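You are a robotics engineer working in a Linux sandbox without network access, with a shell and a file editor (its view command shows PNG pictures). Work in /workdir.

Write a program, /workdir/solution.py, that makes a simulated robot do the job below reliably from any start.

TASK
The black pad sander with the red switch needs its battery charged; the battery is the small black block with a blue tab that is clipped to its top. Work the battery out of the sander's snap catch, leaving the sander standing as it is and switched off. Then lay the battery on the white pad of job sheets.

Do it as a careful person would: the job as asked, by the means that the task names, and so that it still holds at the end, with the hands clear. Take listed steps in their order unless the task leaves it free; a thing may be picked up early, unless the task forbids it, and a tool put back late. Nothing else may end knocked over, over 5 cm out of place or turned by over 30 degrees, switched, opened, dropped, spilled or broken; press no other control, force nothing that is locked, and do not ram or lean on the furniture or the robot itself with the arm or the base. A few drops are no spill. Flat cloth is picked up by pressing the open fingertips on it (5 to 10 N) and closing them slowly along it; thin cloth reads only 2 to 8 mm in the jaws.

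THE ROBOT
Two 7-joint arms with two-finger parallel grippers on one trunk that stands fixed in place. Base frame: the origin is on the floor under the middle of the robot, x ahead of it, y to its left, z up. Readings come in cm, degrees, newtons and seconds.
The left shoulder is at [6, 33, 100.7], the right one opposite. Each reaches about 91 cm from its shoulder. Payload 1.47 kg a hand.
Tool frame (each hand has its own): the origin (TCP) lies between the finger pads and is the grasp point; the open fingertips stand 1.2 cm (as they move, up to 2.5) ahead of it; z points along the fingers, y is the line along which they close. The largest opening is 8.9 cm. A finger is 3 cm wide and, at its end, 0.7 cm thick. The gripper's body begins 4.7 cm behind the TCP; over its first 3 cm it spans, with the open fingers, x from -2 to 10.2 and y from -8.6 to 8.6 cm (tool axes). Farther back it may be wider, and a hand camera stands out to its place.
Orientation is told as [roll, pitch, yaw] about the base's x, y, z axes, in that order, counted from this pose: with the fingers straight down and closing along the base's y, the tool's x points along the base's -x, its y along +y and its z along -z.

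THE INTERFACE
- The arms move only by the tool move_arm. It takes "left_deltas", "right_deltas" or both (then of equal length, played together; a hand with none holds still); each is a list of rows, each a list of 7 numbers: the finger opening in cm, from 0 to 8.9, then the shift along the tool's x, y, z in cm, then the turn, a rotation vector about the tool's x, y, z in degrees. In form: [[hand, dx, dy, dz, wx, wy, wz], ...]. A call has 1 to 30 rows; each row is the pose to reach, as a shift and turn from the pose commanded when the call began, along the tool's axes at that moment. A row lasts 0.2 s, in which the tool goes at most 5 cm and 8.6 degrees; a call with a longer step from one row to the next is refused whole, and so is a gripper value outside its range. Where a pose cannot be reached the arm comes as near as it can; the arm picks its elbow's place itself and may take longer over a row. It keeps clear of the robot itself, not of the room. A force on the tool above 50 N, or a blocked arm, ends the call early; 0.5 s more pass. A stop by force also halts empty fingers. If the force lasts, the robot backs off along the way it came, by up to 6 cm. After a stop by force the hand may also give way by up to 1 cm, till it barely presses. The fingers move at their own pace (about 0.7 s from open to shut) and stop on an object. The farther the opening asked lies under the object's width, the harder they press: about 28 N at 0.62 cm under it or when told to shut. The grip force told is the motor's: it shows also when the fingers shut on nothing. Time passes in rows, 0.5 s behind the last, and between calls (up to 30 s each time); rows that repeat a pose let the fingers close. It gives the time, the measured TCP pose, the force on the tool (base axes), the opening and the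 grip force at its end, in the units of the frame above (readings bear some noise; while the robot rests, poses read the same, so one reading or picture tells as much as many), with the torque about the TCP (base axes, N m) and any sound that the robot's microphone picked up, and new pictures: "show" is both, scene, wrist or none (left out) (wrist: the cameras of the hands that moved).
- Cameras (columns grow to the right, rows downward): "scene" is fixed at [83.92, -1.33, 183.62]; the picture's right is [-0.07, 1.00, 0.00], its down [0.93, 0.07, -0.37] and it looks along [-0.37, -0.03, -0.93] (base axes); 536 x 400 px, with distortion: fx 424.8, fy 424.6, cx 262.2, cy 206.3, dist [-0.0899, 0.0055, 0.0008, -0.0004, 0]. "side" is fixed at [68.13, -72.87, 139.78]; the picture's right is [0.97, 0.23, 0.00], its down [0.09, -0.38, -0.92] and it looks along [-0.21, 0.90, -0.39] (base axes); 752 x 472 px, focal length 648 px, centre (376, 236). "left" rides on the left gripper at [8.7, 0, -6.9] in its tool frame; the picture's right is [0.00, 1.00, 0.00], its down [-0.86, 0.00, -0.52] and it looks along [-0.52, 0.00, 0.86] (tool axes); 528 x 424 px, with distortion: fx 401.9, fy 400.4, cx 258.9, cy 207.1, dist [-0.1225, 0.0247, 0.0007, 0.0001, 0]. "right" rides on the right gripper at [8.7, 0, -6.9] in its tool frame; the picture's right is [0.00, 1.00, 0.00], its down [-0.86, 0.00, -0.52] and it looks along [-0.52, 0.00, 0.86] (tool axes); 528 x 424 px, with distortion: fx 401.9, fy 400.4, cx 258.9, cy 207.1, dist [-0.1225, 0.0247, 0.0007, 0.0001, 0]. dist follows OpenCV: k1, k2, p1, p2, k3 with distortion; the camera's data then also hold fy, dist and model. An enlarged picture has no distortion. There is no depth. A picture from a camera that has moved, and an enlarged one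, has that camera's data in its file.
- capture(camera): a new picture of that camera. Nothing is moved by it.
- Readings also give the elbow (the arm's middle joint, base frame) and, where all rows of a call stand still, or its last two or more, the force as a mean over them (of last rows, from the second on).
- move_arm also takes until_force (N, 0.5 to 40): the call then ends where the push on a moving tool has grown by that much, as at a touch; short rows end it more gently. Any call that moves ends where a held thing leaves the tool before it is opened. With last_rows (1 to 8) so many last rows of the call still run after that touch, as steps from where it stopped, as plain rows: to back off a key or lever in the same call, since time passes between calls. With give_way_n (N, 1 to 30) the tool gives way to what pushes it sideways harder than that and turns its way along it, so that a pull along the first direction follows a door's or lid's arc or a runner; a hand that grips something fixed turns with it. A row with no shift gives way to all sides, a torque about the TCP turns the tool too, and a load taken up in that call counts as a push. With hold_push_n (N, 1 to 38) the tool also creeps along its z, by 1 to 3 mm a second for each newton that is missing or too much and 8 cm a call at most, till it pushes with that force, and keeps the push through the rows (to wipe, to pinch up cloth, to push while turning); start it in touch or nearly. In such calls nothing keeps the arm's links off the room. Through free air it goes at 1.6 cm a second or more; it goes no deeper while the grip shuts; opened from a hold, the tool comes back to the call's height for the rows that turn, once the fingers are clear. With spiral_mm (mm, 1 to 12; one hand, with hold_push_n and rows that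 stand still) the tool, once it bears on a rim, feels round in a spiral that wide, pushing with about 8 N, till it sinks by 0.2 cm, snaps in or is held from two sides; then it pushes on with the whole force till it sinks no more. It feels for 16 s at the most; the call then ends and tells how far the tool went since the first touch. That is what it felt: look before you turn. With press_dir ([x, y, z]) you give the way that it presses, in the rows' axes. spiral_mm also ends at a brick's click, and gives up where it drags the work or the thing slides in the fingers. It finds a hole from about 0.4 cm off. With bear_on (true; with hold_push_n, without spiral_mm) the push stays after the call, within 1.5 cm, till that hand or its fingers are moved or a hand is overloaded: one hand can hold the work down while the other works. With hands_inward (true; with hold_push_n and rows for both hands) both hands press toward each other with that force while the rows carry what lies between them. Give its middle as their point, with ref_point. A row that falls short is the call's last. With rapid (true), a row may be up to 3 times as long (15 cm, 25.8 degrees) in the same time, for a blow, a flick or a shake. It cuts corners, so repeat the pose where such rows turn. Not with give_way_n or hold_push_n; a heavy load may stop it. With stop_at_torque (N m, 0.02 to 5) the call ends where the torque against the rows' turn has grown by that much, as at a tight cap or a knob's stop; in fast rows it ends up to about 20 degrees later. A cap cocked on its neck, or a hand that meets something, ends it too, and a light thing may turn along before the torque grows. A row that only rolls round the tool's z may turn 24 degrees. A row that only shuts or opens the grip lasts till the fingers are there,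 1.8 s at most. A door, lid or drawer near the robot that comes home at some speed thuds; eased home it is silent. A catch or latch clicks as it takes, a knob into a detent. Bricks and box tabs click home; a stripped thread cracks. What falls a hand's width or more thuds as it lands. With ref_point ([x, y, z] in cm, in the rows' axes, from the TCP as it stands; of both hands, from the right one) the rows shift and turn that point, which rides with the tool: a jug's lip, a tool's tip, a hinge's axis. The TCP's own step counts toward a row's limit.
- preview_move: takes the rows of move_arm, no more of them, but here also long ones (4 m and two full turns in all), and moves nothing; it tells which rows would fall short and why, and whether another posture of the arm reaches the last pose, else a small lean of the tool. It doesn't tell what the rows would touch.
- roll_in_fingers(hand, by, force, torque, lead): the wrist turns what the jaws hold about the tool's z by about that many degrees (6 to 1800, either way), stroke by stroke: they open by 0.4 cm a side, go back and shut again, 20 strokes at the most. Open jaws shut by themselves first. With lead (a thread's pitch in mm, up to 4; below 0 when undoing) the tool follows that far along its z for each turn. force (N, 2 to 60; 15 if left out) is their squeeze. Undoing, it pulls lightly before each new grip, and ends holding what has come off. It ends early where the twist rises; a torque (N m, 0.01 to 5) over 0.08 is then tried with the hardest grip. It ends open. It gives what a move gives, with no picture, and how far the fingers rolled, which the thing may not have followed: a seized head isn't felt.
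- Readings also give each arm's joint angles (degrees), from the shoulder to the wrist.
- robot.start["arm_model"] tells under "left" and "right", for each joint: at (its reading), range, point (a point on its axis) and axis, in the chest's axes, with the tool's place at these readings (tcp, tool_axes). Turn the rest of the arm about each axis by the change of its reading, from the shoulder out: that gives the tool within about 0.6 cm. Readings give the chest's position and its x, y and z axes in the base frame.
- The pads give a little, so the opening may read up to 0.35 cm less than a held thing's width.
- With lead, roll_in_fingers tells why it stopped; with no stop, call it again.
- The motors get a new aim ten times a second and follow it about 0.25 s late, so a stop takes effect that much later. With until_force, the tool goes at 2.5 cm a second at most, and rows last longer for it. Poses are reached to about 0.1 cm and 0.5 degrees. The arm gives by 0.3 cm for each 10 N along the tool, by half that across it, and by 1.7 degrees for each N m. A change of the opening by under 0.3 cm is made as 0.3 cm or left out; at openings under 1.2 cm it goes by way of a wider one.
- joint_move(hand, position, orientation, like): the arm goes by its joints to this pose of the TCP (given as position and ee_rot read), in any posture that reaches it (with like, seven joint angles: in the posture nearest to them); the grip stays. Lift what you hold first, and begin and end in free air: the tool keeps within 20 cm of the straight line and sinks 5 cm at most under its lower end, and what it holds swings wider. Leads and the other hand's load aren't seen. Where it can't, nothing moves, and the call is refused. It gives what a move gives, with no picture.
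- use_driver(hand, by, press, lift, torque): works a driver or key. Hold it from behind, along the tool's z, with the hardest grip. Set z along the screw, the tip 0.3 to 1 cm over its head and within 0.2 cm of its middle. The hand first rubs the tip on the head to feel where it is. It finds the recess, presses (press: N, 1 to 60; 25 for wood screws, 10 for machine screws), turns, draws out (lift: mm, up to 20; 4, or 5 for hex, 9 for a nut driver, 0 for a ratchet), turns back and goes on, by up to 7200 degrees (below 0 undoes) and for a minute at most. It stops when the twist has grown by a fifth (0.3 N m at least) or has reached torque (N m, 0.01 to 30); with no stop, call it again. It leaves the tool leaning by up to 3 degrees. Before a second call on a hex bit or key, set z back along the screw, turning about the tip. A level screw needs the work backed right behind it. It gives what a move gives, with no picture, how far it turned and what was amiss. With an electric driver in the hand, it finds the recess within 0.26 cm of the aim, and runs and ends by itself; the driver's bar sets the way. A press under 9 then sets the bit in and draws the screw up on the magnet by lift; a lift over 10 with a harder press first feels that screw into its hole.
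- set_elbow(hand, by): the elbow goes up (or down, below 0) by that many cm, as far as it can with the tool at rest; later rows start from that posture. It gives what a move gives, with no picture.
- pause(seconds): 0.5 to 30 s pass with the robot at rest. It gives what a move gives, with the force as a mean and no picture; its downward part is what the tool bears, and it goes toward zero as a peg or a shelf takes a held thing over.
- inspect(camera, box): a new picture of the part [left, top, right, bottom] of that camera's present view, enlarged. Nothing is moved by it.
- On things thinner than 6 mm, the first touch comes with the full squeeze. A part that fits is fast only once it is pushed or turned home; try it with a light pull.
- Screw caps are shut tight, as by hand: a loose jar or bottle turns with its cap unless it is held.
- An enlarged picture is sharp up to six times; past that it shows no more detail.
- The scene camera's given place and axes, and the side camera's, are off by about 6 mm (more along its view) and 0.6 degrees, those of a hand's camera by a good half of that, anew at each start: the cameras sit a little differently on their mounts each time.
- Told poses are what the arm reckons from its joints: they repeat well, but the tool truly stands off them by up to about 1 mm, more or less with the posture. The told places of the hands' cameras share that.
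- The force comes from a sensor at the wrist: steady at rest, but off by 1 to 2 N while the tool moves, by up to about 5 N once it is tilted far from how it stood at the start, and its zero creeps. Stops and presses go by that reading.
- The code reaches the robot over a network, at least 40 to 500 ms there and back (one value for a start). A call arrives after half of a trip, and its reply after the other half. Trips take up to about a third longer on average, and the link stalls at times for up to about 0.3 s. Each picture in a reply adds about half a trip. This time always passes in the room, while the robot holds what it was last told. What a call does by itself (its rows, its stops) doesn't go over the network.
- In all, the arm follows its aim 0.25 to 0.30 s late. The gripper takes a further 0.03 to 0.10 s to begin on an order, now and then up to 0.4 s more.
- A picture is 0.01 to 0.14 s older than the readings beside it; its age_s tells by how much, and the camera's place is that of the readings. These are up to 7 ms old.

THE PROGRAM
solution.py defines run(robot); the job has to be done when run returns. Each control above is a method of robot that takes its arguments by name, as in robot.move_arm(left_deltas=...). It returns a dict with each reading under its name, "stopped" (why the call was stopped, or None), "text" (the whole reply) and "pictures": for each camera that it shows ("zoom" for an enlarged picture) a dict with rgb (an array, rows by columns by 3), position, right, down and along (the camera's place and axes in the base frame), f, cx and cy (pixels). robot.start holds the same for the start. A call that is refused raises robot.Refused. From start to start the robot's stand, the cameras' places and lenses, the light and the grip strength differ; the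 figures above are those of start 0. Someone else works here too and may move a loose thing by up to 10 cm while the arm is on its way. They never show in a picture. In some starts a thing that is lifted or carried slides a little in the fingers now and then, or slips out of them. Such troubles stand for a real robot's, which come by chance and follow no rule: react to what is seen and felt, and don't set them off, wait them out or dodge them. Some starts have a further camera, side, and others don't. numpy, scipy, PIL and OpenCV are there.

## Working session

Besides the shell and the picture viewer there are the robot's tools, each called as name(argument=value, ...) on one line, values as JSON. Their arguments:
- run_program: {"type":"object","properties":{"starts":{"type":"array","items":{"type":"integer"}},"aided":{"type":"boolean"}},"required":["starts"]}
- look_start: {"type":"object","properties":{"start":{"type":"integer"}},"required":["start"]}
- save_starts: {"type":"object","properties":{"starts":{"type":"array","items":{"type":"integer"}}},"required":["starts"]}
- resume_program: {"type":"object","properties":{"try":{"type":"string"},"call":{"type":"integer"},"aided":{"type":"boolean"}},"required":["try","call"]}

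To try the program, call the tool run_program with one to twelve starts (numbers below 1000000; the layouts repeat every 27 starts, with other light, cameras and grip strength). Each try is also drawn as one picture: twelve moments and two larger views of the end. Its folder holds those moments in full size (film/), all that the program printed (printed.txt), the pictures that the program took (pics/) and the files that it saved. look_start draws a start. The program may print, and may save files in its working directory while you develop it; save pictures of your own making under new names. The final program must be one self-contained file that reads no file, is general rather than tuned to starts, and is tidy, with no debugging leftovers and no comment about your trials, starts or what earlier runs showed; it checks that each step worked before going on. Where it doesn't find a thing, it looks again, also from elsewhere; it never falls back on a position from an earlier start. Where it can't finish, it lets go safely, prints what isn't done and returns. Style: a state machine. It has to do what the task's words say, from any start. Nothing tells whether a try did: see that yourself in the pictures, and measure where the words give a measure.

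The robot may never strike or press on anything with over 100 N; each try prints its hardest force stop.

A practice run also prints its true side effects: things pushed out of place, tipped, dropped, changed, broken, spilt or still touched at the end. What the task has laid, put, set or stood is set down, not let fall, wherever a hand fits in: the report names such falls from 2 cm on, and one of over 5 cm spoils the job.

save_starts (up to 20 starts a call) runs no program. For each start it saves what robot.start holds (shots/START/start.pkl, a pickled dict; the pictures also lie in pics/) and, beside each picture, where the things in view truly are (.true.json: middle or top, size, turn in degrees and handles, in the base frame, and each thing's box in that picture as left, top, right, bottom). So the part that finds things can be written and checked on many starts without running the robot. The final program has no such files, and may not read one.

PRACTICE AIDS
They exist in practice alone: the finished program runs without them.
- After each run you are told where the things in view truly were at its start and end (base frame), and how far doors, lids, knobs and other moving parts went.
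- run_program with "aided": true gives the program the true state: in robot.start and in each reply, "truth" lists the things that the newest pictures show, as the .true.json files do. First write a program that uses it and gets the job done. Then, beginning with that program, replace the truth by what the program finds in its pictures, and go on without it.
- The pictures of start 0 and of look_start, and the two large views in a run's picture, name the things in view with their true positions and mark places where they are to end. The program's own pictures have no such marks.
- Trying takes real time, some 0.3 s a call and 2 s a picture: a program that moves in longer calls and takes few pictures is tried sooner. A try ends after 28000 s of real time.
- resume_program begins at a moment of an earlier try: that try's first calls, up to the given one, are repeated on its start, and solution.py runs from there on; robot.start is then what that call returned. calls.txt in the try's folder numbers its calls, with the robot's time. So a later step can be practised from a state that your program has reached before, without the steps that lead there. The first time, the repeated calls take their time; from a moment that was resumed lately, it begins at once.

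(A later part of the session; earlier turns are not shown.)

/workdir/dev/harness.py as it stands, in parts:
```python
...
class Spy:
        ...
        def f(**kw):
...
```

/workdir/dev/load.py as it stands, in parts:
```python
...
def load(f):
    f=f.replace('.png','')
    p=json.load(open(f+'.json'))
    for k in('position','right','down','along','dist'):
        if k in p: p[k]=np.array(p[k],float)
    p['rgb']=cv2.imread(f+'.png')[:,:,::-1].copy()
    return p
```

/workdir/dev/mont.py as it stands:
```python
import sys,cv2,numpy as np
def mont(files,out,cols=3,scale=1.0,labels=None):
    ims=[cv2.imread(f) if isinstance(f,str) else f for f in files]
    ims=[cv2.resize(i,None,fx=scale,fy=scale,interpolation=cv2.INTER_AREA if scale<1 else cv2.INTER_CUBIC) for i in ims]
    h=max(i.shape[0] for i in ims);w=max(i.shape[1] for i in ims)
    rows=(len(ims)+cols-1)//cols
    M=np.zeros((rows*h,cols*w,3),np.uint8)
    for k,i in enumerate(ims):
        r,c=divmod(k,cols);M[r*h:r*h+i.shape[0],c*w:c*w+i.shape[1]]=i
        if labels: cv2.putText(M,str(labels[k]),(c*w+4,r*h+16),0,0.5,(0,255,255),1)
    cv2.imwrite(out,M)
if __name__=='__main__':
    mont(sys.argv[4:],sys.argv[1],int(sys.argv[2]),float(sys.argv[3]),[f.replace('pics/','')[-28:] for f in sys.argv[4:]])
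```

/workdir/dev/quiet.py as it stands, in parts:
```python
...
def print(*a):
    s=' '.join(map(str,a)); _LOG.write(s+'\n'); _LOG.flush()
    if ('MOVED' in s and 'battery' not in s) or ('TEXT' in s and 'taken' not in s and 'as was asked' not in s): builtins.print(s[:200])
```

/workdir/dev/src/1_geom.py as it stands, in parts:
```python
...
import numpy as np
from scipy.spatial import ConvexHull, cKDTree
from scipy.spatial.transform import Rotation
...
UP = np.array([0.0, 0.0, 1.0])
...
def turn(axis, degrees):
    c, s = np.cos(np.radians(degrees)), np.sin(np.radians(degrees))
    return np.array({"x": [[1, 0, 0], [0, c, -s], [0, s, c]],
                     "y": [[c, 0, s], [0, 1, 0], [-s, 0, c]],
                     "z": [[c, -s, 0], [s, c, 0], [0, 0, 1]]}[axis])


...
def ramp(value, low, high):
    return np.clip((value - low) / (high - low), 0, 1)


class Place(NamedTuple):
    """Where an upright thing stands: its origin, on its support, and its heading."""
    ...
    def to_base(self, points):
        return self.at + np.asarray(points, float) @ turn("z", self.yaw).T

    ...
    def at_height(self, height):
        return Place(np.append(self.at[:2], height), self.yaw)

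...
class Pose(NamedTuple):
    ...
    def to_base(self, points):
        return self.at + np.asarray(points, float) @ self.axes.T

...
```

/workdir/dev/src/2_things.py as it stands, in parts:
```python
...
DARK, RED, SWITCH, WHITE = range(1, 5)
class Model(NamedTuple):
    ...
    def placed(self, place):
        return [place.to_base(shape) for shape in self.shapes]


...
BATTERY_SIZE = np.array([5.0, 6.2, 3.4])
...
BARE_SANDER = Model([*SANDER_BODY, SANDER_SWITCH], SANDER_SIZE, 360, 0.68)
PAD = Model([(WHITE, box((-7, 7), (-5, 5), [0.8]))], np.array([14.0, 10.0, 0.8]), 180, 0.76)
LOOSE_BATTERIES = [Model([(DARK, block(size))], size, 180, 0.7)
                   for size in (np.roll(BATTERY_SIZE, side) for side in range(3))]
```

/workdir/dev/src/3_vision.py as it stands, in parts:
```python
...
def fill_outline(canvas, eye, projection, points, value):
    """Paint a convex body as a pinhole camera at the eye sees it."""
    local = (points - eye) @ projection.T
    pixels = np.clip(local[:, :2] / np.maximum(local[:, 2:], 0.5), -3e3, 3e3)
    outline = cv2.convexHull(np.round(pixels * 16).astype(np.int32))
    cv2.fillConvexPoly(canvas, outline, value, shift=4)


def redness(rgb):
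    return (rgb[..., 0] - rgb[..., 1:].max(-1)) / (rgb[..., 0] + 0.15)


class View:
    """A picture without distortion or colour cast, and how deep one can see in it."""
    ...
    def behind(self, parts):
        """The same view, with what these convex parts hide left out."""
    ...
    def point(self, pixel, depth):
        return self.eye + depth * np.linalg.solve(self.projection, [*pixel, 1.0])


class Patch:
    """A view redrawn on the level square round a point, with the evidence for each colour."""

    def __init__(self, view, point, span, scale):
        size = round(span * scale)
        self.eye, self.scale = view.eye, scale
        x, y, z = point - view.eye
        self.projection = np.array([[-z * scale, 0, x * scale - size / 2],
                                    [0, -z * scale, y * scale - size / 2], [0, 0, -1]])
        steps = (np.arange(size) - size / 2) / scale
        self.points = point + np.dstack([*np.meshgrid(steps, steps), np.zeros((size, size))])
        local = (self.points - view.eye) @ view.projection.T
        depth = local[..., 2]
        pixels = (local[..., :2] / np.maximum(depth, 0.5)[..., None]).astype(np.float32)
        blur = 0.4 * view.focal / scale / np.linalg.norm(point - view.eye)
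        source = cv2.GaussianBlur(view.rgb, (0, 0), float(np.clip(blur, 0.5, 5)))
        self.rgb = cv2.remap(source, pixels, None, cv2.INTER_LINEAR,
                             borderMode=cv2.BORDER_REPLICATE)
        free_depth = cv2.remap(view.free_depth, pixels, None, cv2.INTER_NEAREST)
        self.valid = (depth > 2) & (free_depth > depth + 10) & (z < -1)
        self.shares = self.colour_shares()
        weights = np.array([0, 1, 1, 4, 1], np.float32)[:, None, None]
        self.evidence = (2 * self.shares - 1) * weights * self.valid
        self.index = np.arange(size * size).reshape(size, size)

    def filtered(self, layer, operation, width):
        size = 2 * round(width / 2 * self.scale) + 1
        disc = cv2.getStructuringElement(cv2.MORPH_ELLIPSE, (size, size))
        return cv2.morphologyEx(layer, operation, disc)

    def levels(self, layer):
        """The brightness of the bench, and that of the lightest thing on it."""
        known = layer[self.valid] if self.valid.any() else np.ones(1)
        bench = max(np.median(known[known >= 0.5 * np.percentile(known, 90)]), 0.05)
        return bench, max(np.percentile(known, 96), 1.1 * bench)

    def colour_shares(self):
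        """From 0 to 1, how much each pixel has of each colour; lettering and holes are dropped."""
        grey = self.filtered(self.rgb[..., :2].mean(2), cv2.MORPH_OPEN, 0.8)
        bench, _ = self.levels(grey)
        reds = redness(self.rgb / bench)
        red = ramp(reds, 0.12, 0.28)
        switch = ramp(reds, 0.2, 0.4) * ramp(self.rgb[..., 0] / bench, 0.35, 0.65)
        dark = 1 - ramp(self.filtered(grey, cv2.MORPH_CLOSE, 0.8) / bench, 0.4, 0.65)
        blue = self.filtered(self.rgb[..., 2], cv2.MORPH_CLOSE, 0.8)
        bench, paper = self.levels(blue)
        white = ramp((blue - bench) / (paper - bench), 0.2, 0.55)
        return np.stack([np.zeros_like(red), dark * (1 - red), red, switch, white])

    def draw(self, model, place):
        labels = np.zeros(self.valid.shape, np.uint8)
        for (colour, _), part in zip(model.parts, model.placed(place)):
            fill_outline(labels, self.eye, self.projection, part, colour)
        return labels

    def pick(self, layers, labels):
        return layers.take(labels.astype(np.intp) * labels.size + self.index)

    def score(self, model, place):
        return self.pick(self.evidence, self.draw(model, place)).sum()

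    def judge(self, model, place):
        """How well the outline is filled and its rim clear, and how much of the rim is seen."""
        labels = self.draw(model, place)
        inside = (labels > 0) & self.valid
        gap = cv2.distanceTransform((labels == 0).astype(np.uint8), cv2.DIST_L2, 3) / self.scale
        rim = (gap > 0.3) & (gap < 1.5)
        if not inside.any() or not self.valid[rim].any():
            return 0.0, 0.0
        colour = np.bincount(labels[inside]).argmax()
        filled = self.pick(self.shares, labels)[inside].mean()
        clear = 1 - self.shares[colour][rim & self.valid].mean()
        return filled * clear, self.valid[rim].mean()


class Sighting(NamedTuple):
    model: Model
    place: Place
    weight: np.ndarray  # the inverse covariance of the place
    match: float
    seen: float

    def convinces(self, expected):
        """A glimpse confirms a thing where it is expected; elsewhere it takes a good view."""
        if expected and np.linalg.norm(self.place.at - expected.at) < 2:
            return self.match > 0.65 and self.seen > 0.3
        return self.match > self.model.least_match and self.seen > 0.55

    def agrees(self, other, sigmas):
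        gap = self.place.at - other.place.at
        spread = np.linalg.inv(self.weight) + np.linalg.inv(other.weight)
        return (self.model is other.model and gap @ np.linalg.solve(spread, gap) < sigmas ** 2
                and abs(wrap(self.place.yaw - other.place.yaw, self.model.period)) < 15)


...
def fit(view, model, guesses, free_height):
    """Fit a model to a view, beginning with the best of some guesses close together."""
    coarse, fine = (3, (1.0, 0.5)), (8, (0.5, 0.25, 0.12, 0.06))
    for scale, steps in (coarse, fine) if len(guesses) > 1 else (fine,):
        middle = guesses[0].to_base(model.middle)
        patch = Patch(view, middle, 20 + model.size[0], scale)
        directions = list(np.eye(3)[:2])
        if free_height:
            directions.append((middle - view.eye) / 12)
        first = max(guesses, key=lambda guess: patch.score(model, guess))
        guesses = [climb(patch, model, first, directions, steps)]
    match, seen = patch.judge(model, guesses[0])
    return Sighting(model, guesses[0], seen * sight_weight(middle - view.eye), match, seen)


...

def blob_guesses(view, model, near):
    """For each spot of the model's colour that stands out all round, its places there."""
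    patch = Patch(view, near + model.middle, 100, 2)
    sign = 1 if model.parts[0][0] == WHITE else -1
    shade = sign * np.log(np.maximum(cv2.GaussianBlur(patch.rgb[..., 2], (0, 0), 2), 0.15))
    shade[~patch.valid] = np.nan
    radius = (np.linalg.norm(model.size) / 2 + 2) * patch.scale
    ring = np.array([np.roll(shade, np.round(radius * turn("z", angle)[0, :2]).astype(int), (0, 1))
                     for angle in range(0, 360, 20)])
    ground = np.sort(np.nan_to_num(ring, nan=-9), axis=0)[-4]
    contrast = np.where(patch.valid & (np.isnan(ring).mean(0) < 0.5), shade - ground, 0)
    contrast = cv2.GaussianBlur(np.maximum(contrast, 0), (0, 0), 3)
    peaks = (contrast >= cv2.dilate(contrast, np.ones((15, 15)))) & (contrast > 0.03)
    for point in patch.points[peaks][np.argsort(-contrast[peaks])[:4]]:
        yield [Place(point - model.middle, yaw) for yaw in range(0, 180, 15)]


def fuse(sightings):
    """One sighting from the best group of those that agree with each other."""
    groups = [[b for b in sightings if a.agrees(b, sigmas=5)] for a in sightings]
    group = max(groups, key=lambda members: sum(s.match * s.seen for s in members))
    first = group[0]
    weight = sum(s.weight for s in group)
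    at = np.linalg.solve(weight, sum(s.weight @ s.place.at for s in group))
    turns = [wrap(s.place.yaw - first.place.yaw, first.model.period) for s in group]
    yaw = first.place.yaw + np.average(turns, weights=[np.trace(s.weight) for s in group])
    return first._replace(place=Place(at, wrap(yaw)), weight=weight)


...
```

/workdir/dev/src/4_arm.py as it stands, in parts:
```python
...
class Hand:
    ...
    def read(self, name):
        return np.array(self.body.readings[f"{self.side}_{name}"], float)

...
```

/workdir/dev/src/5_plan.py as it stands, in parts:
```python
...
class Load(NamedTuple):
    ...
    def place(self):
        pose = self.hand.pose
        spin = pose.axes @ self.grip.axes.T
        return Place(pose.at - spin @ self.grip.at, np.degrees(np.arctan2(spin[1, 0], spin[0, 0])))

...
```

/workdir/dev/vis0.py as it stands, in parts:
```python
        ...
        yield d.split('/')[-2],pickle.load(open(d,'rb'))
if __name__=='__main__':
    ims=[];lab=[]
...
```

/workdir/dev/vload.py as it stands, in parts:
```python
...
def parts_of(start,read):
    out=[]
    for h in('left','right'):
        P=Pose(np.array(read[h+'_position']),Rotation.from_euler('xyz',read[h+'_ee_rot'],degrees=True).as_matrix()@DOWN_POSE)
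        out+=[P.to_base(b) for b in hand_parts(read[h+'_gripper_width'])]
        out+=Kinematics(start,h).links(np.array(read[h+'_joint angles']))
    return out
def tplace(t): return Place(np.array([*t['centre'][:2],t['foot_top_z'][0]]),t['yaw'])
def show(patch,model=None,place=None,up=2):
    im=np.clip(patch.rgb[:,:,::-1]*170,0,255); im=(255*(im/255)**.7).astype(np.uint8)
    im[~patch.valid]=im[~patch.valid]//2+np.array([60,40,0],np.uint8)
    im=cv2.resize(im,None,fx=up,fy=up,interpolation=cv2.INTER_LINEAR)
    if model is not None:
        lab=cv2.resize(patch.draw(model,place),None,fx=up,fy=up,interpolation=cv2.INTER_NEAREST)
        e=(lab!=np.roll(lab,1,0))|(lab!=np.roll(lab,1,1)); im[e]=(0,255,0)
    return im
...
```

View /workdir/dev/m1.png

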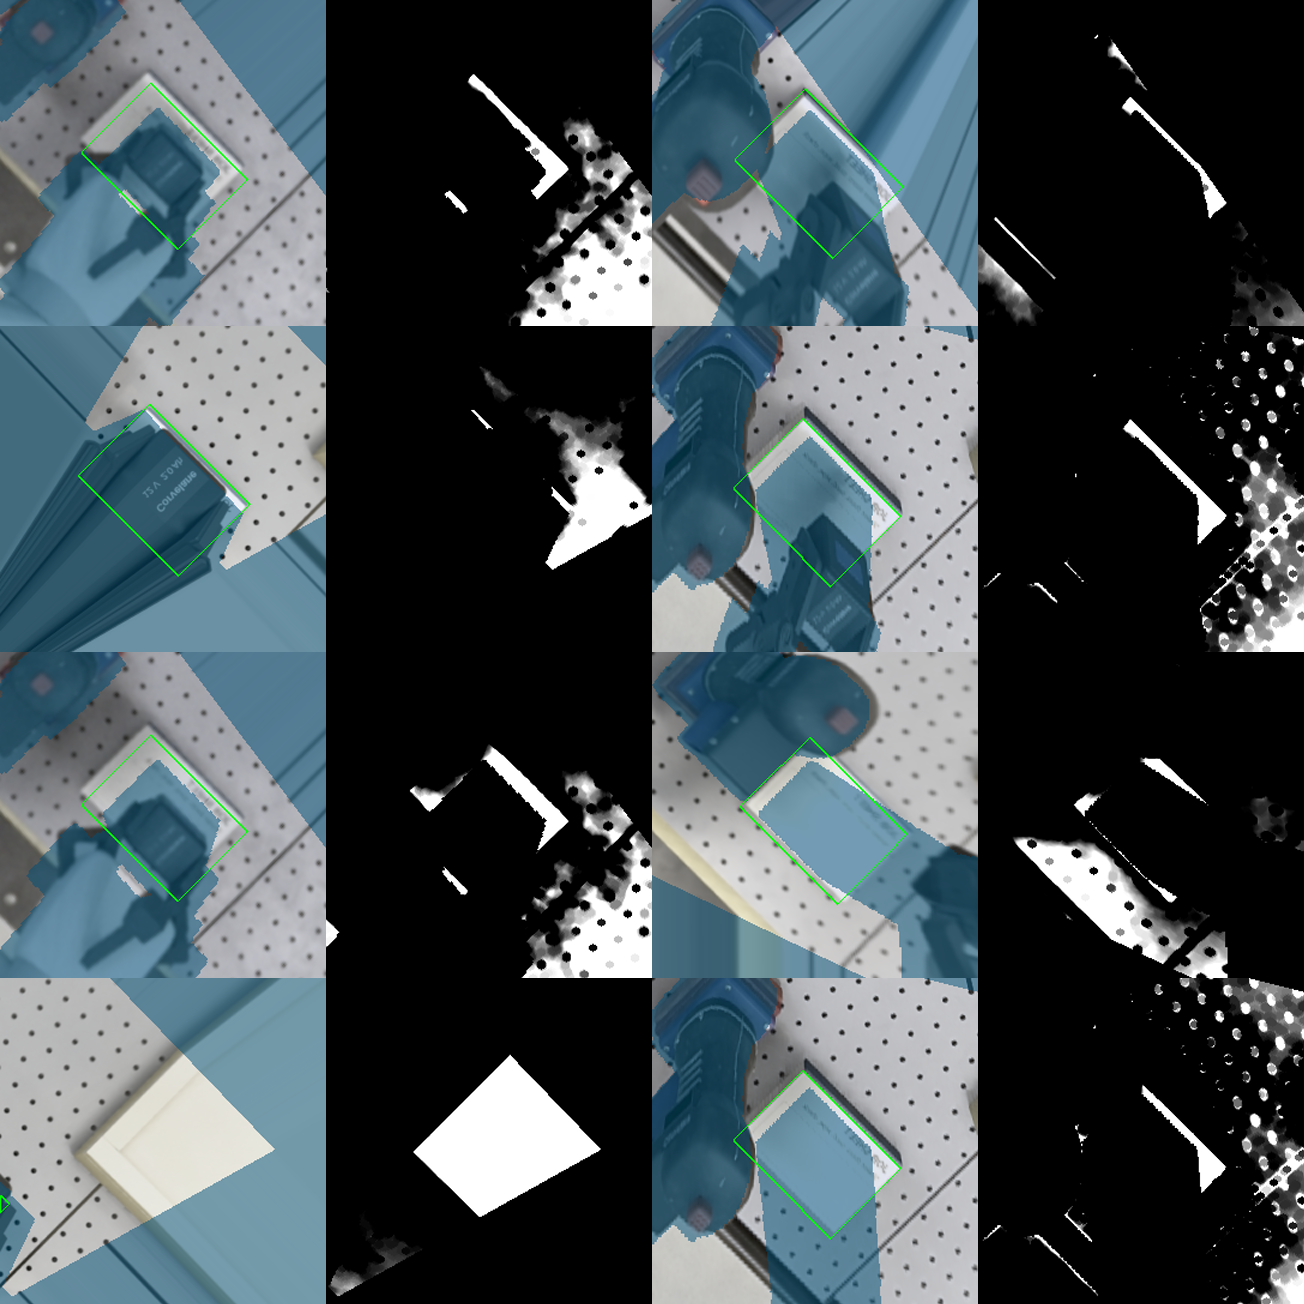

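```bash
cd /workdir; cp -r dev/src dev/src_v1; python3 - <<'EOF'
import re
p='dev/src/3_vision.py'; s=open(p).read()
a=s.index('class Patch:'); b=s.index('class Sighting')
new='''class Patch:
    """A view redrawn on the level square round a point."""

    def __init__(self, view, point, span, scale):
        size = round(span * scale)
        self.eye, self.scale = view.eye, scale
        x, y, z = point - view.eye
        self.projection = np.array([[-z * scale, 0, x * scale - size / 2],
                                    [0, -z * scale, y * scale - size / 2], [0, 0, -1]])
        steps = (np.arange(size) - size / 2) / scale
        self.points = point + np.dstack([*np.meshgrid(steps, steps), np.zeros((size, size))])
        local = (self.points - view.eye) @ view.projection.T
        depth = local[..., 2]
        pixels = (local[..., :2] / np.maximum(depth, 0.5)[..., None]).astype(np.float32)
        blur = 0.4 * view.focal / scale / np.linalg.norm(point - view.eye)
        source = cv2.GaussianBlur(view.rgb, (0, 0), float(np.clip(blur, 0.5, 5)))
        self.rgb = cv2.remap(source, pixels, None, cv2.INTER_LINEAR,
                             borderMode=cv2.BORDER_REPLICATE)
        free_depth = cv2.remap(view.free_depth, pixels, None, cv2.INTER_NEAREST)
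        self.valid = (depth > 2) & (free_depth > depth + 10) & (z < -1)

    def without_specks(self, layer, operation):
        """The layer without lettering and holes: light ones by opening, dark ones by closing."""
        size = 2 * round(0.4 * self.scale) + 1
        disc = cv2.getStructuringElement(cv2.MORPH_ELLIPSE, (size, size))
        return cv2.morphologyEx(layer, operation, disc)


class ColourPatch(Patch):
    """Rates the place of a black or red thing by the colours within its outline."""

    def __init__(self, view, point, span, scale):
        super().__init__(view, point, span, scale)
        grey = self.without_specks(self.rgb[..., :2].mean(2), cv2.MORPH_OPEN)
        known = grey[self.valid] if self.valid.any() else np.ones(1)
        bench = max(np.median(known[known >= 0.5 * np.percentile(known, 90)]), 0.05)
        reds = redness(self.rgb / bench)
        red = ramp(reds, 0.12, 0.28)
        switch = ramp(reds, 0.2, 0.4) * ramp(self.rgb[..., 0] / bench, 0.35, 0.65)
        dark = 1 - ramp(self.without_specks(grey, cv2.MORPH_CLOSE) / bench, 0.4, 0.65)
        self.shares = np.stack([np.zeros_like(red), dark * (1 - red), red, switch])
        weights = np.array([0, 1, 1, 4], np.float32)[:, None, None]
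        self.evidence = (2 * self.shares - 1) * weights * self.valid
        self.index = np.arange(grey.size).reshape(grey.shape)

    def draw(self, model, place):
        labels = np.zeros(self.valid.shape, np.uint8)
        for (colour, _), part in zip(model.parts, model.placed(place)):
            fill_outline(labels, self.eye, self.projection, part, colour)
        return labels

    def pick(self, layers, labels):
        return layers.take(labels.astype(np.intp) * labels.size + self.index)

    def score(self, model, place):
        return self.pick(self.evidence, self.draw(model, place)).sum()

    def judge(self, model, place):
        """How well the outline is filled and its rim clear, and how much of the rim is seen."""
        labels = self.draw(model, place)
        inside = (labels > 0) & self.valid
        gap = cv2.distanceTransform((labels == 0).astype(np.uint8), cv2.DIST_L2, 3) / self.scale
        rim = (gap > 0.3) & (gap < 1.5)
        if not inside.any() or not self.valid[rim].any():
            return 0.0, 0.0
        filled = self.pick(self.shares, labels)[inside].mean()
        clear = 1 - self.shares[DARK][rim & self.valid].mean()
        return filled * clear, self.valid[rim].mean()


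class EdgePatch(Patch):
    """Rates the place of a flat white thing by the step in brightness along its edges."""
    REACHES = np.array([0.4, 0.9, 1.8])

    def __init__(self, view, point, span, scale):
        super().__init__(view, point, span, scale)
        blue = self.without_specks(self.rgb[..., 2], cv2.MORPH_CLOSE)
        self.shade = np.where(self.valid, np.log(np.maximum(blue, 0.1)), np.nan)

    def steps(self, model, place):
        """How much lighter it is inside than outside, at each reach from the edges; NaN if hidden."""
        along = np.linspace(-0.9, 0.9, 24)
        sides = [(along * normal[1], along * normal[0], normal)
                 for normal in ((1, 0), (-1, 0), (0, 1), (0, -1))]
        edges = np.vstack([np.column_stack([x + normal[0], y + normal[1], np.full(24, 2)])
                           for x, y, normal in sides]) * model.size / 2
        normals = np.repeat([(*normal, 0) for _, _, normal in sides], 24, axis=0)
        shades = []
        for sign in (-1, 1):
            points = place.to_base(edges + sign * self.REACHES[:, None, None] * normals)
            local = (points - self.eye) @ self.projection.T
            pixels = (local[..., :2] / np.maximum(local[..., 2:], 0.5)).astype(np.float32)
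            shades.append(cv2.remap(self.shade, pixels, None, cv2.INTER_LINEAR, borderValue=np.nan))
        return shades[0] - shades[1]

    def score(self, model, place):
        return np.nansum(np.tanh(self.steps(model, place) / ET))

    def judge(self, model, place):
        """How much of the seen edge has the step, and how much of the edge is seen."""
        steps = self.steps(model, place)[JR]
        seen = np.isfinite(steps)
        return ramp(steps[seen], E0, E1).sum() / max(seen.sum(), 1), seen.mean()
ET,E0,E1,JR=0.1,0.02,0.08,0


'''
s=s[:a]+new+s[b:]
s=s.replace("patch = Patch(view, middle, 20 + model.size[0], scale)","patch = (EdgePatch if model is PAD else ColourPatch)(view, middle, 20 + model.size[0], scale)")
open(p,'w').write(s)
EOF
cat > dev/views.py <<'EOF'
from vload import *
def entries(f):
    """yield tag,cam,pic,truth,parts"""
    L=pickle.load(open(f,'rb'))
    for i,e in enumerate(L['log']):
        parts=parts_of(L['start'],e['read'])
        if 'pics' in e:
            for c,p in e['pics'].items(): yield e['tag'],c,p,e['truth'],parts
        elif e['truth']: yield f'h{i}',e['cam'],e['pic'],e['truth'],parts
FILES=sorted(glob.glob('/workdir/runs/0[01][0-9]_start*/log.pkl'))
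EOF
cat > dev/w1.py <<'EOF'
import vload
from views import *
from multiprocessing import Pool
cv2.setNumThreads(1)
for a in sys.argv[1:]: k,v=a.split('='); setattr(vload,k,eval(v))
def one(f):
    R={}; rng=np.random.default_rng(0)
    for tag,c,p,T,parts in entries(f):
        if tag not in('over','end','far'): continue
        P=tplace(T['pad sander']); D=tplace(T['pad of job sheets']); B=tplace(T['sander battery'])
        v=View(p,parts).behind(BARE_SANDER.placed(P)+LOOSE_BATTERIES[0].placed(B))
        s=fit(v,PAD,[Place(D.at+[.3,-.3,0],D.yaw)],False)
        R[tag,c]=(s.match,s.seen,np.linalg.norm(s.place.at-D.at))
        al=[fit(v,PAD,g,False) for g in blob_guesses(v,PAD,P.at)]
        ok=[s for s in al if np.linalg.norm(s.place.at-D.at)<2]; bad=[s for s in al if np.linalg.norm(s.place.at-D.at)>=2 and s.seen>.55]
        R['free',tag,c]=max([(s.match,s.seen,np.linalg.norm(s.place.at-D.at)) for s in ok],default=(0,0,0))
        R['false',tag,c]=max([(s.match*s.seen,s.seen,np.linalg.norm(s.place.at-D.at)) for s in bad],default=(0,0,0))
        if tag=='over':
            w=[]
            for k in range(6):
                q=Place(D.at+turn('z',rng.uniform(0,360))@[rng.uniform(3.5,10),0,0],D.yaw)
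                s=fit(v,PAD,[q],False)
                if np.linalg.norm(s.place.at-q.at)<2 and s.seen>.25 and np.linalg.norm(s.place.at-D.at)>2: w.append((s.match,s.seen,0))
            R['wrong',c]=max(w,default=(0,0,0))
    return R
with Pool(2) as p: R=p.map(one,FILES)
for k in sorted(R[0],key=lambda k:(k[0] in('free','false','wrong'),k)):
    a=np.array([r[k] for r in R if k in r]); print(' '.join(k).ljust(18),'match',np.percentile(a[:,0],[0,10,50,90,100]),'seen',np.percentile(a[:,1],[0,10,50]),'err',np.percentile(a[:,2],[50,90,100]))
EOF
cd dev; time python3 w1.py
```

```text
end left           match [0.99 1.   1.   1.   1.  ] seen [0.86 1.   1.  ] err [0.35 0.47 0.7 ]
end right          match [0.67 0.82 0.96 0.99 1.  ] seen [0.32 0.51 0.54] err [0.47 1.08 1.65]
end scene          match [0.93 1.   1.   1.   1.  ] seen [0.79 0.85 1.  ] err [0.91 1.66 2.16]
far left           match [1. 1. 1. 1. 1.] seen [0.58 0.66 0.71] err [0.42 0.6  0.87]
far right          match [0.8  0.98 1.   1.   1.  ] seen [0.71 0.77 0.8 ] err [0.49 1.2  1.38]
far scene          match [0.57 1.   1.   1.   1.  ] seen [1. 1. 1.] err [0.83 1.47 1.8 ]
over left          match [0.   0.15 1.   1.   1.  ] seen [0.09 0.27 0.29] err [0.36 0.71 1.24]
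over right         match [0.65 0.71 0.89 0.92 0.95] seen [0.35 0.37 0.54] err [0.49 1.38 1.6 ]
over scene         match [0.46 0.5  1.   1.   1.  ] seen [0.32 0.43 0.58] err [0.82 1.63 2.2 ]
false end left     match [0.17 0.22 0.28 0.32 0.46] seen [0.57 0.68 0.81] err [ 3.94  5.04 22.32]
false end right    match [0.31 0.34 0.42 0.59 0.65] seen [0.76 0.9  1.  ] err [46.97 49.23 50.88]
false end scene    match [0.3  0.36 0.5  0.58 0.62] seen [0.56 0.68 0.81] err [45.13 73.2  78.68]
false far left     match [0.2  0.25 0.46 0.61 0.65] seen [0.71 0.77 0.95] err [ 3.22 23.21 28.11]
false far right    match [0.38 0.45 0.54 0.58 0.65] seen [0.82 1.   1.  ] err [ 4.39 45.99 46.63]
false far scene    match [0.27 0.32 0.49 0.61 0.66] seen [0.56 0.58 0.8 ] err [49.84 76.82 78.63]
false over left    match [0.   0.   0.19 0.23 0.29] seen [0.   0.   0.72] err [ 9.05 12.57 13.16]
false over right   match [0.25 0.35 0.45 0.59 0.61] seen [0.79 0.93 1.  ] err [47.28 49.43 50.8 ]
false over scene   match [0.21 0.38 0.52 0.62 0.68] seen [0.61 0.69 0.97] err [45.74 71.76 77.94]
free end left      match [0. 0. 0. 0. 0.] seen [0. 0. 0.] err [0. 0. 0.]
free end right     match [0. 0. 0. 0. 0.] seen [0. 0. 0.] err [0. 0. 0.]
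free end scene     match [0. 0. 0. 0. 0.] seen [0. 0. 0.] err [0. 0. 0.]
free far left      match [0.   0.   0.   0.32 1.  ] seen [0. 0. 0.] err [0.   0.93 1.91]
free far right     match [0. 0. 0. 0. 0.] seen [0. 0. 0.] err [0. 0. 0.]
free far scene     match [0. 1. 1. 1. 1.] seen [0. 1. 1.] err [0.84 1.57 1.8 ]
free over left     match [0. 0. 0. 0. 0.] seen [0. 0. 0.] err [0. 0. 0.]
free over right    match [0. 0. 0. 0. 0.] seen [0. 0. 0.] err [0. 0. 0.]
free over scene    match [0. 0. 0. 0. 0.] seen [0. 0. 0.] err [0. 0. 0.]
wrong left         match [0.   0.   0.09 0.29 0.36] seen [0.   0.   0.61] err [0. 0. 0.]
wrong right        match [0.46 0.51 0.61 0.74 0.77] seen [0.26 0.28 0.29] err [0. 0. 0.]
wrong scene        match [0.41 0.46 0.6  0.71 0.74] seen [0.42 0.46 0.59] err [0. 0. 0.]
real	0m13.952s
user	0m23.884s
sys	0m1.047s
```

```bash
cd /workdir; python3 - <<'EOF'
p='dev/src/3_vision.py'; s=open(p).read()
a=s.index('def blob_guesses'); b=s.index('def fuse')
new='''def peaks(layer, count):
    """The rows and columns of a layer's highest hills."""
    tops = np.argwhere((layer >= cv2.dilate(layer, np.ones((15, 15)))) & (layer > 0))
    return [tuple(top) for top in tops[np.argsort(-layer[tuple(tops.T)])[:count]]]


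def pad_guesses(view, near):
    """The places at the height of a point where most of the pad's edges show."""
    patch = EdgePatch(view, near + PAD.size[2] * UP, 100, 2)
    sides = np.round(PAD.size[:2] * patch.scale).astype(int)
    size, yaws, votes = patch.shade.shape, range(0, 180, 10), []
    for yaw in yaws:
        spin = cv2.getRotationMatrix2D((size[0] / 2, size[1] / 2), yaw, 1)
        shade = cv2.warpAffine(patch.shade, spin, size, borderValue=np.nan)
        vote = np.zeros_like(shade)
        for axis in (0, 1):
            step = np.roll(shade, -2, axis) - np.roll(shade, 2, axis)
            edge = sides[axis] * uniform_filter1d(np.nan_to_num(np.tanh(step / ET)),
                                                  sides[axis], 1 - axis)
            half = sides[1 - axis] // 2
            vote += np.roll(edge, half, axis) - np.roll(edge, -half, axis)
        votes.append(cv2.warpAffine(vote, spin, size, flags=cv2.WARP_INVERSE_MAP))
    for top in peaks(np.max(votes, 0), 3):
        yield [Place(patch.points[top], yaws[np.argmax([vote[top] for vote in votes])]).at_height(near[2])]


def battery_guesses(view, near):
    """For each dark spot that stands out all round, the places of a battery there."""
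    middle = LOOSE_BATTERIES[0].middle
    patch = Patch(view, near + middle, 100, 2)
    darkness = -np.log(np.maximum(cv2.GaussianBlur(patch.rgb[..., 2], (0, 0), 2), 0.15))
    darkness[~patch.valid] = np.nan
    radius = (np.linalg.norm(BATTERY_SIZE) / 2 + 2) * patch.scale
    shifts = [np.round(radius * turn("z", angle)[0, :2]).astype(int) for angle in range(0, 360, 20)]
    ring = np.array([np.roll(darkness, shift, (0, 1)) for shift in shifts])
    ground = np.sort(np.nan_to_num(ring, nan=-9), axis=0)[-4]
    contrast = np.where(patch.valid & (np.isnan(ring).mean(0) < 0.5), darkness - ground, 0)
    for top in peaks(cv2.GaussianBlur(np.maximum(contrast, 0), (0, 0), 3) - 0.03, 4):
        yield [Place(patch.points[top] - middle, yaw) for yaw in range(0, 180, 15)]


'''
s=s[:a]+new+s[b:]
open(p,'w').write(s)
p='dev/src/1_geom.py'; s=open(p).read()
s=s.replace("from scipy.spatial import","from scipy.ndimage import uniform_filter1d\nfrom scipy.spatial import",1)
open(p,'w').write(s)
EOF
cd dev; sed -i 's/blob_guesses(v,PAD,P.at)/pad_guesses(v,P.at)/' w1.py; time python3 w1.py | grep -v '^\(end\|far\|over\)'
```

```text
false end left     match [0.   0.11 0.23 0.28 0.39] seen [0.   0.43 0.81] err [14.01 14.58 14.82]
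false end right    match [0.36 0.45 0.58 0.65 0.68] seen [0.84 0.91 1.  ] err [45.65 46.73 48.16]
false end scene    match [0.45 0.54 0.58 0.67 0.86] seen [0.57 0.83 1.  ] err [48.52 69.46 75.79]
false far left     match [0.25 0.27 0.38 0.48 0.52] seen [0.71 0.73 0.84] err [23.94 26.24 28.52]
false far right    match [0.43 0.49 0.54 0.62 0.66] seen [0.98 0.99 1.  ] err [45.36 46.38 48.93]
false far scene    match [0.42 0.47 0.55 0.68 0.72] seen [0.57 0.78 1.  ] err [64.95 74.56 77.95]
false over left    match [0.15 0.17 0.22 0.27 0.38] seen [0.64 0.66 0.74] err [11.43 13.7  14.31]
false over right   match [0.37 0.44 0.57 0.64 0.69] seen [0.97 0.99 1.  ] err [45.68 46.59 48.04]
false over scene   match [0.48 0.53 0.59 0.68 0.8 ] seen [0.78 0.9  1.  ] err [60.14 74.52 77.44]
free end left      match [1. 1. 1. 1. 1.] seen [0.86 1.   1.  ] err [0.35 0.66 0.84]
free end right     match [0. 0. 0. 0. 0.] seen [0. 0. 0.] err [0. 0. 0.]
free end scene     match [0. 0. 1. 1. 1.] seen [0. 0. 1.] err [0.59 1.43 1.68]
free far left      match [0.99 1.   1.   1.   1.  ] seen [0.6  0.65 0.71] err [0.44 0.68 0.95]
free far right     match [0.   0.97 0.99 1.   1.  ] seen [0.   0.73 0.81] err [0.52 1.14 1.32]
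free far scene     match [1. 1. 1. 1. 1.] seen [1. 1. 1.] err [0.85 1.57 1.8 ]
free over left     match [0. 0. 0. 0. 0.] seen [0. 0. 0.] err [0. 0. 0.]
free over right    match [0. 0. 0. 0. 0.] seen [0. 0. 0.] err [0. 0. 0.]
free over scene    match [0. 0. 0. 0. 1.] seen [0. 0. 0.] err [0.   0.   1.22]
wrong left         match [0.   0.   0.09 0.29 0.36] seen [0.   0.   0.61] err [0. 0. 0.]
wrong right        match [0.46 0.51 0.61 0.74 0.77] seen [0.26 0.28 0.29] err [0. 0. 0.]
wrong scene        match [0.41 0.46 0.6  0.71 0.74] seen [0.42 0.46 0.59] err [0. 0. 0.]
real	0m12.514s
user	0m21.340s
sys	0m1.056s
```

```bash
cd /workdir/dev; cat > w2.py <<'EOF'
import vload
from views import *
from multiprocessing import Pool
cv2.setNumThreads(1)
def draw(v,pl,txt):
    pa=Patch(v,pl.at+.8*UP,30,6); im=show(pa,up=1)
    pts=pl.to_base([[-7,-5,.8],[7,-5,.8],[7,5,.8],[-7,5,.8]]); l=(pts-pa.eye)@pa.projection.T
    cv2.polylines(im,[np.round(l[:,:2]/l[:,2:]).astype(np.int32)],True,(0,255,0),1); cv2.putText(im,txt,(2,12),0,.4,(0,255,255),1); return im
def one(f):
    R=[];Q=[]
    for tag,c,p,T,parts in entries(f):
        if tag not in('over','end','far'): continue
        P=tplace(T['pad sander']); D=tplace(T['pad of job sheets']); B=tplace(T['sander battery'])
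        v=View(p,parts).behind(BARE_SANDER.placed(P)+LOOSE_BATTERIES[0].placed(B))
        al=[fit(v,PAD,g,False) for g in pad_guesses(v,P.at)]
        for s in al:
            if np.linalg.norm(s.place.at-D.at)>=2.5 and s.seen>.55 and s.match>.6: R.append((s.match,draw(v,s.place,f'{tag} {c} {s.match:.2f} {s.seen:.2f}')))
        if tag=='end' and c=='scene' and not any(np.linalg.norm(s.place.at-D.at)<2.5 for s in al): Q.append(draw(v,D,f'miss {f[-16:-8]}'))
    return R,Q
if __name__=='__main__':
    with Pool(2) as p: R=p.map(one,FILES)
    F=sorted(sum([r[0] for r in R],[]),key=lambda r:-r[0]); Q=sum([r[1] for r in R],[])
    print(len(F),len(Q)); mont([r[1] for r in F[:18]]+Q[:6],'m1.png',6)
EOF
python3 w2.py
```

```text
108 3
```

View /workdir/dev/m1.png

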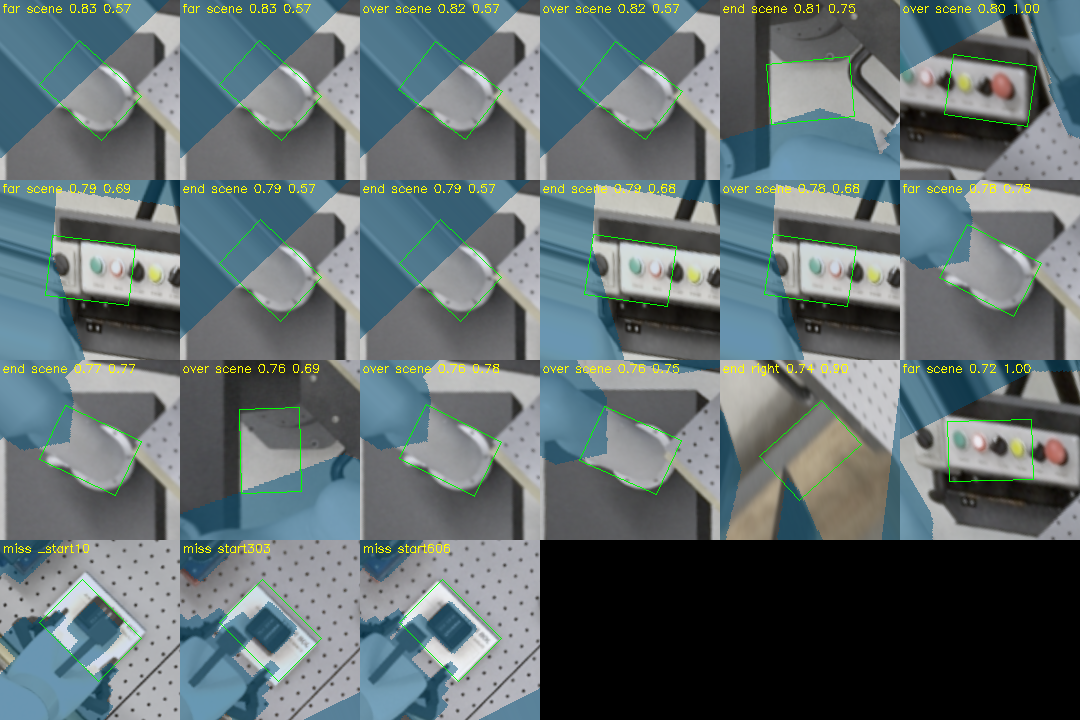

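```bash
cd /workdir/dev; cat > w3.py <<'EOF'
import vload
from views import *
from multiprocessing import Pool
cv2.setNumThreads(1)
def st(v,s):
    pa=EdgePatch(v,s.place.to_base(PAD.middle),34,8); x=pa.steps(PAD,s.place)
    return (s.match,s.seen,*np.nanmedian(x,1),np.nanmean(ramp(x,.02,.08)),np.linalg.norm(s.place.at[:2]-P.at[:2]))
def one(f):
    global P
    R=[];Q=[]
    for tag,c,p,T,parts in entries(f):
        if tag not in('over','end','far'): continue
        P=tplace(T['pad sander']); D=tplace(T['pad of job sheets']); B=tplace(T['sander battery'])
        v=View(p,parts).behind(BARE_SANDER.placed(P)+LOOSE_BATTERIES[0].placed(B))
        for s in [fit(v,PAD,g,False) for g in [[D],*pad_guesses(v,P.at)]]:
            if s.seen>.55 and s.match>.65: (R if np.linalg.norm(s.place.at-D.at)>=2.5 else Q).append(st(v,s))
    return R,Q
with Pool(2) as p: R=p.map(one,FILES)
for k in(0,1):
    a=np.array(sum([r[k] for r in R],[])); print(len(a)); print(np.percentile(a,[0,2,10,50,90,98,100],axis=0))
EOF
python3 w3.py 2>&1 | grep -v Warn
```

```text
51
[[ 0.65  0.57  0.08  0.17  0.08  0.68 22.95]
 [ 0.66  0.57  0.09  0.18  0.23  0.69 23.48]
 [ 0.66  0.57  0.12  0.21  0.27  0.71 32.55]
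 [ 0.7   0.89  0.21  0.65  0.68  0.78 50.18]
 [ 0.8   1.    0.47  0.91  1.56  0.88 57.72]
 [ 0.83  1.    0.5   1.1   1.74  0.88 64.48]
 [ 0.83  1.    0.53  1.38  1.77  0.89 64.48]]
322
[[ 0.67  0.55  0.1   0.1   0.1   0.77 16.29]
 [ 0.88  0.55  0.22  0.25  0.23  0.9  17.07]
 [ 0.97  0.61  0.28  0.34  0.27  0.98 17.53]
 [ 1.    0.85  0.44  0.45  0.37  1.   18.11]
 [ 1.    1.    0.53  0.51  0.45  1.   18.82]
 [ 1.    1.    0.56  0.54  0.49  1.   19.53]
 [ 1.    1.    0.61  0.59  0.52  1.   19.73]]
```

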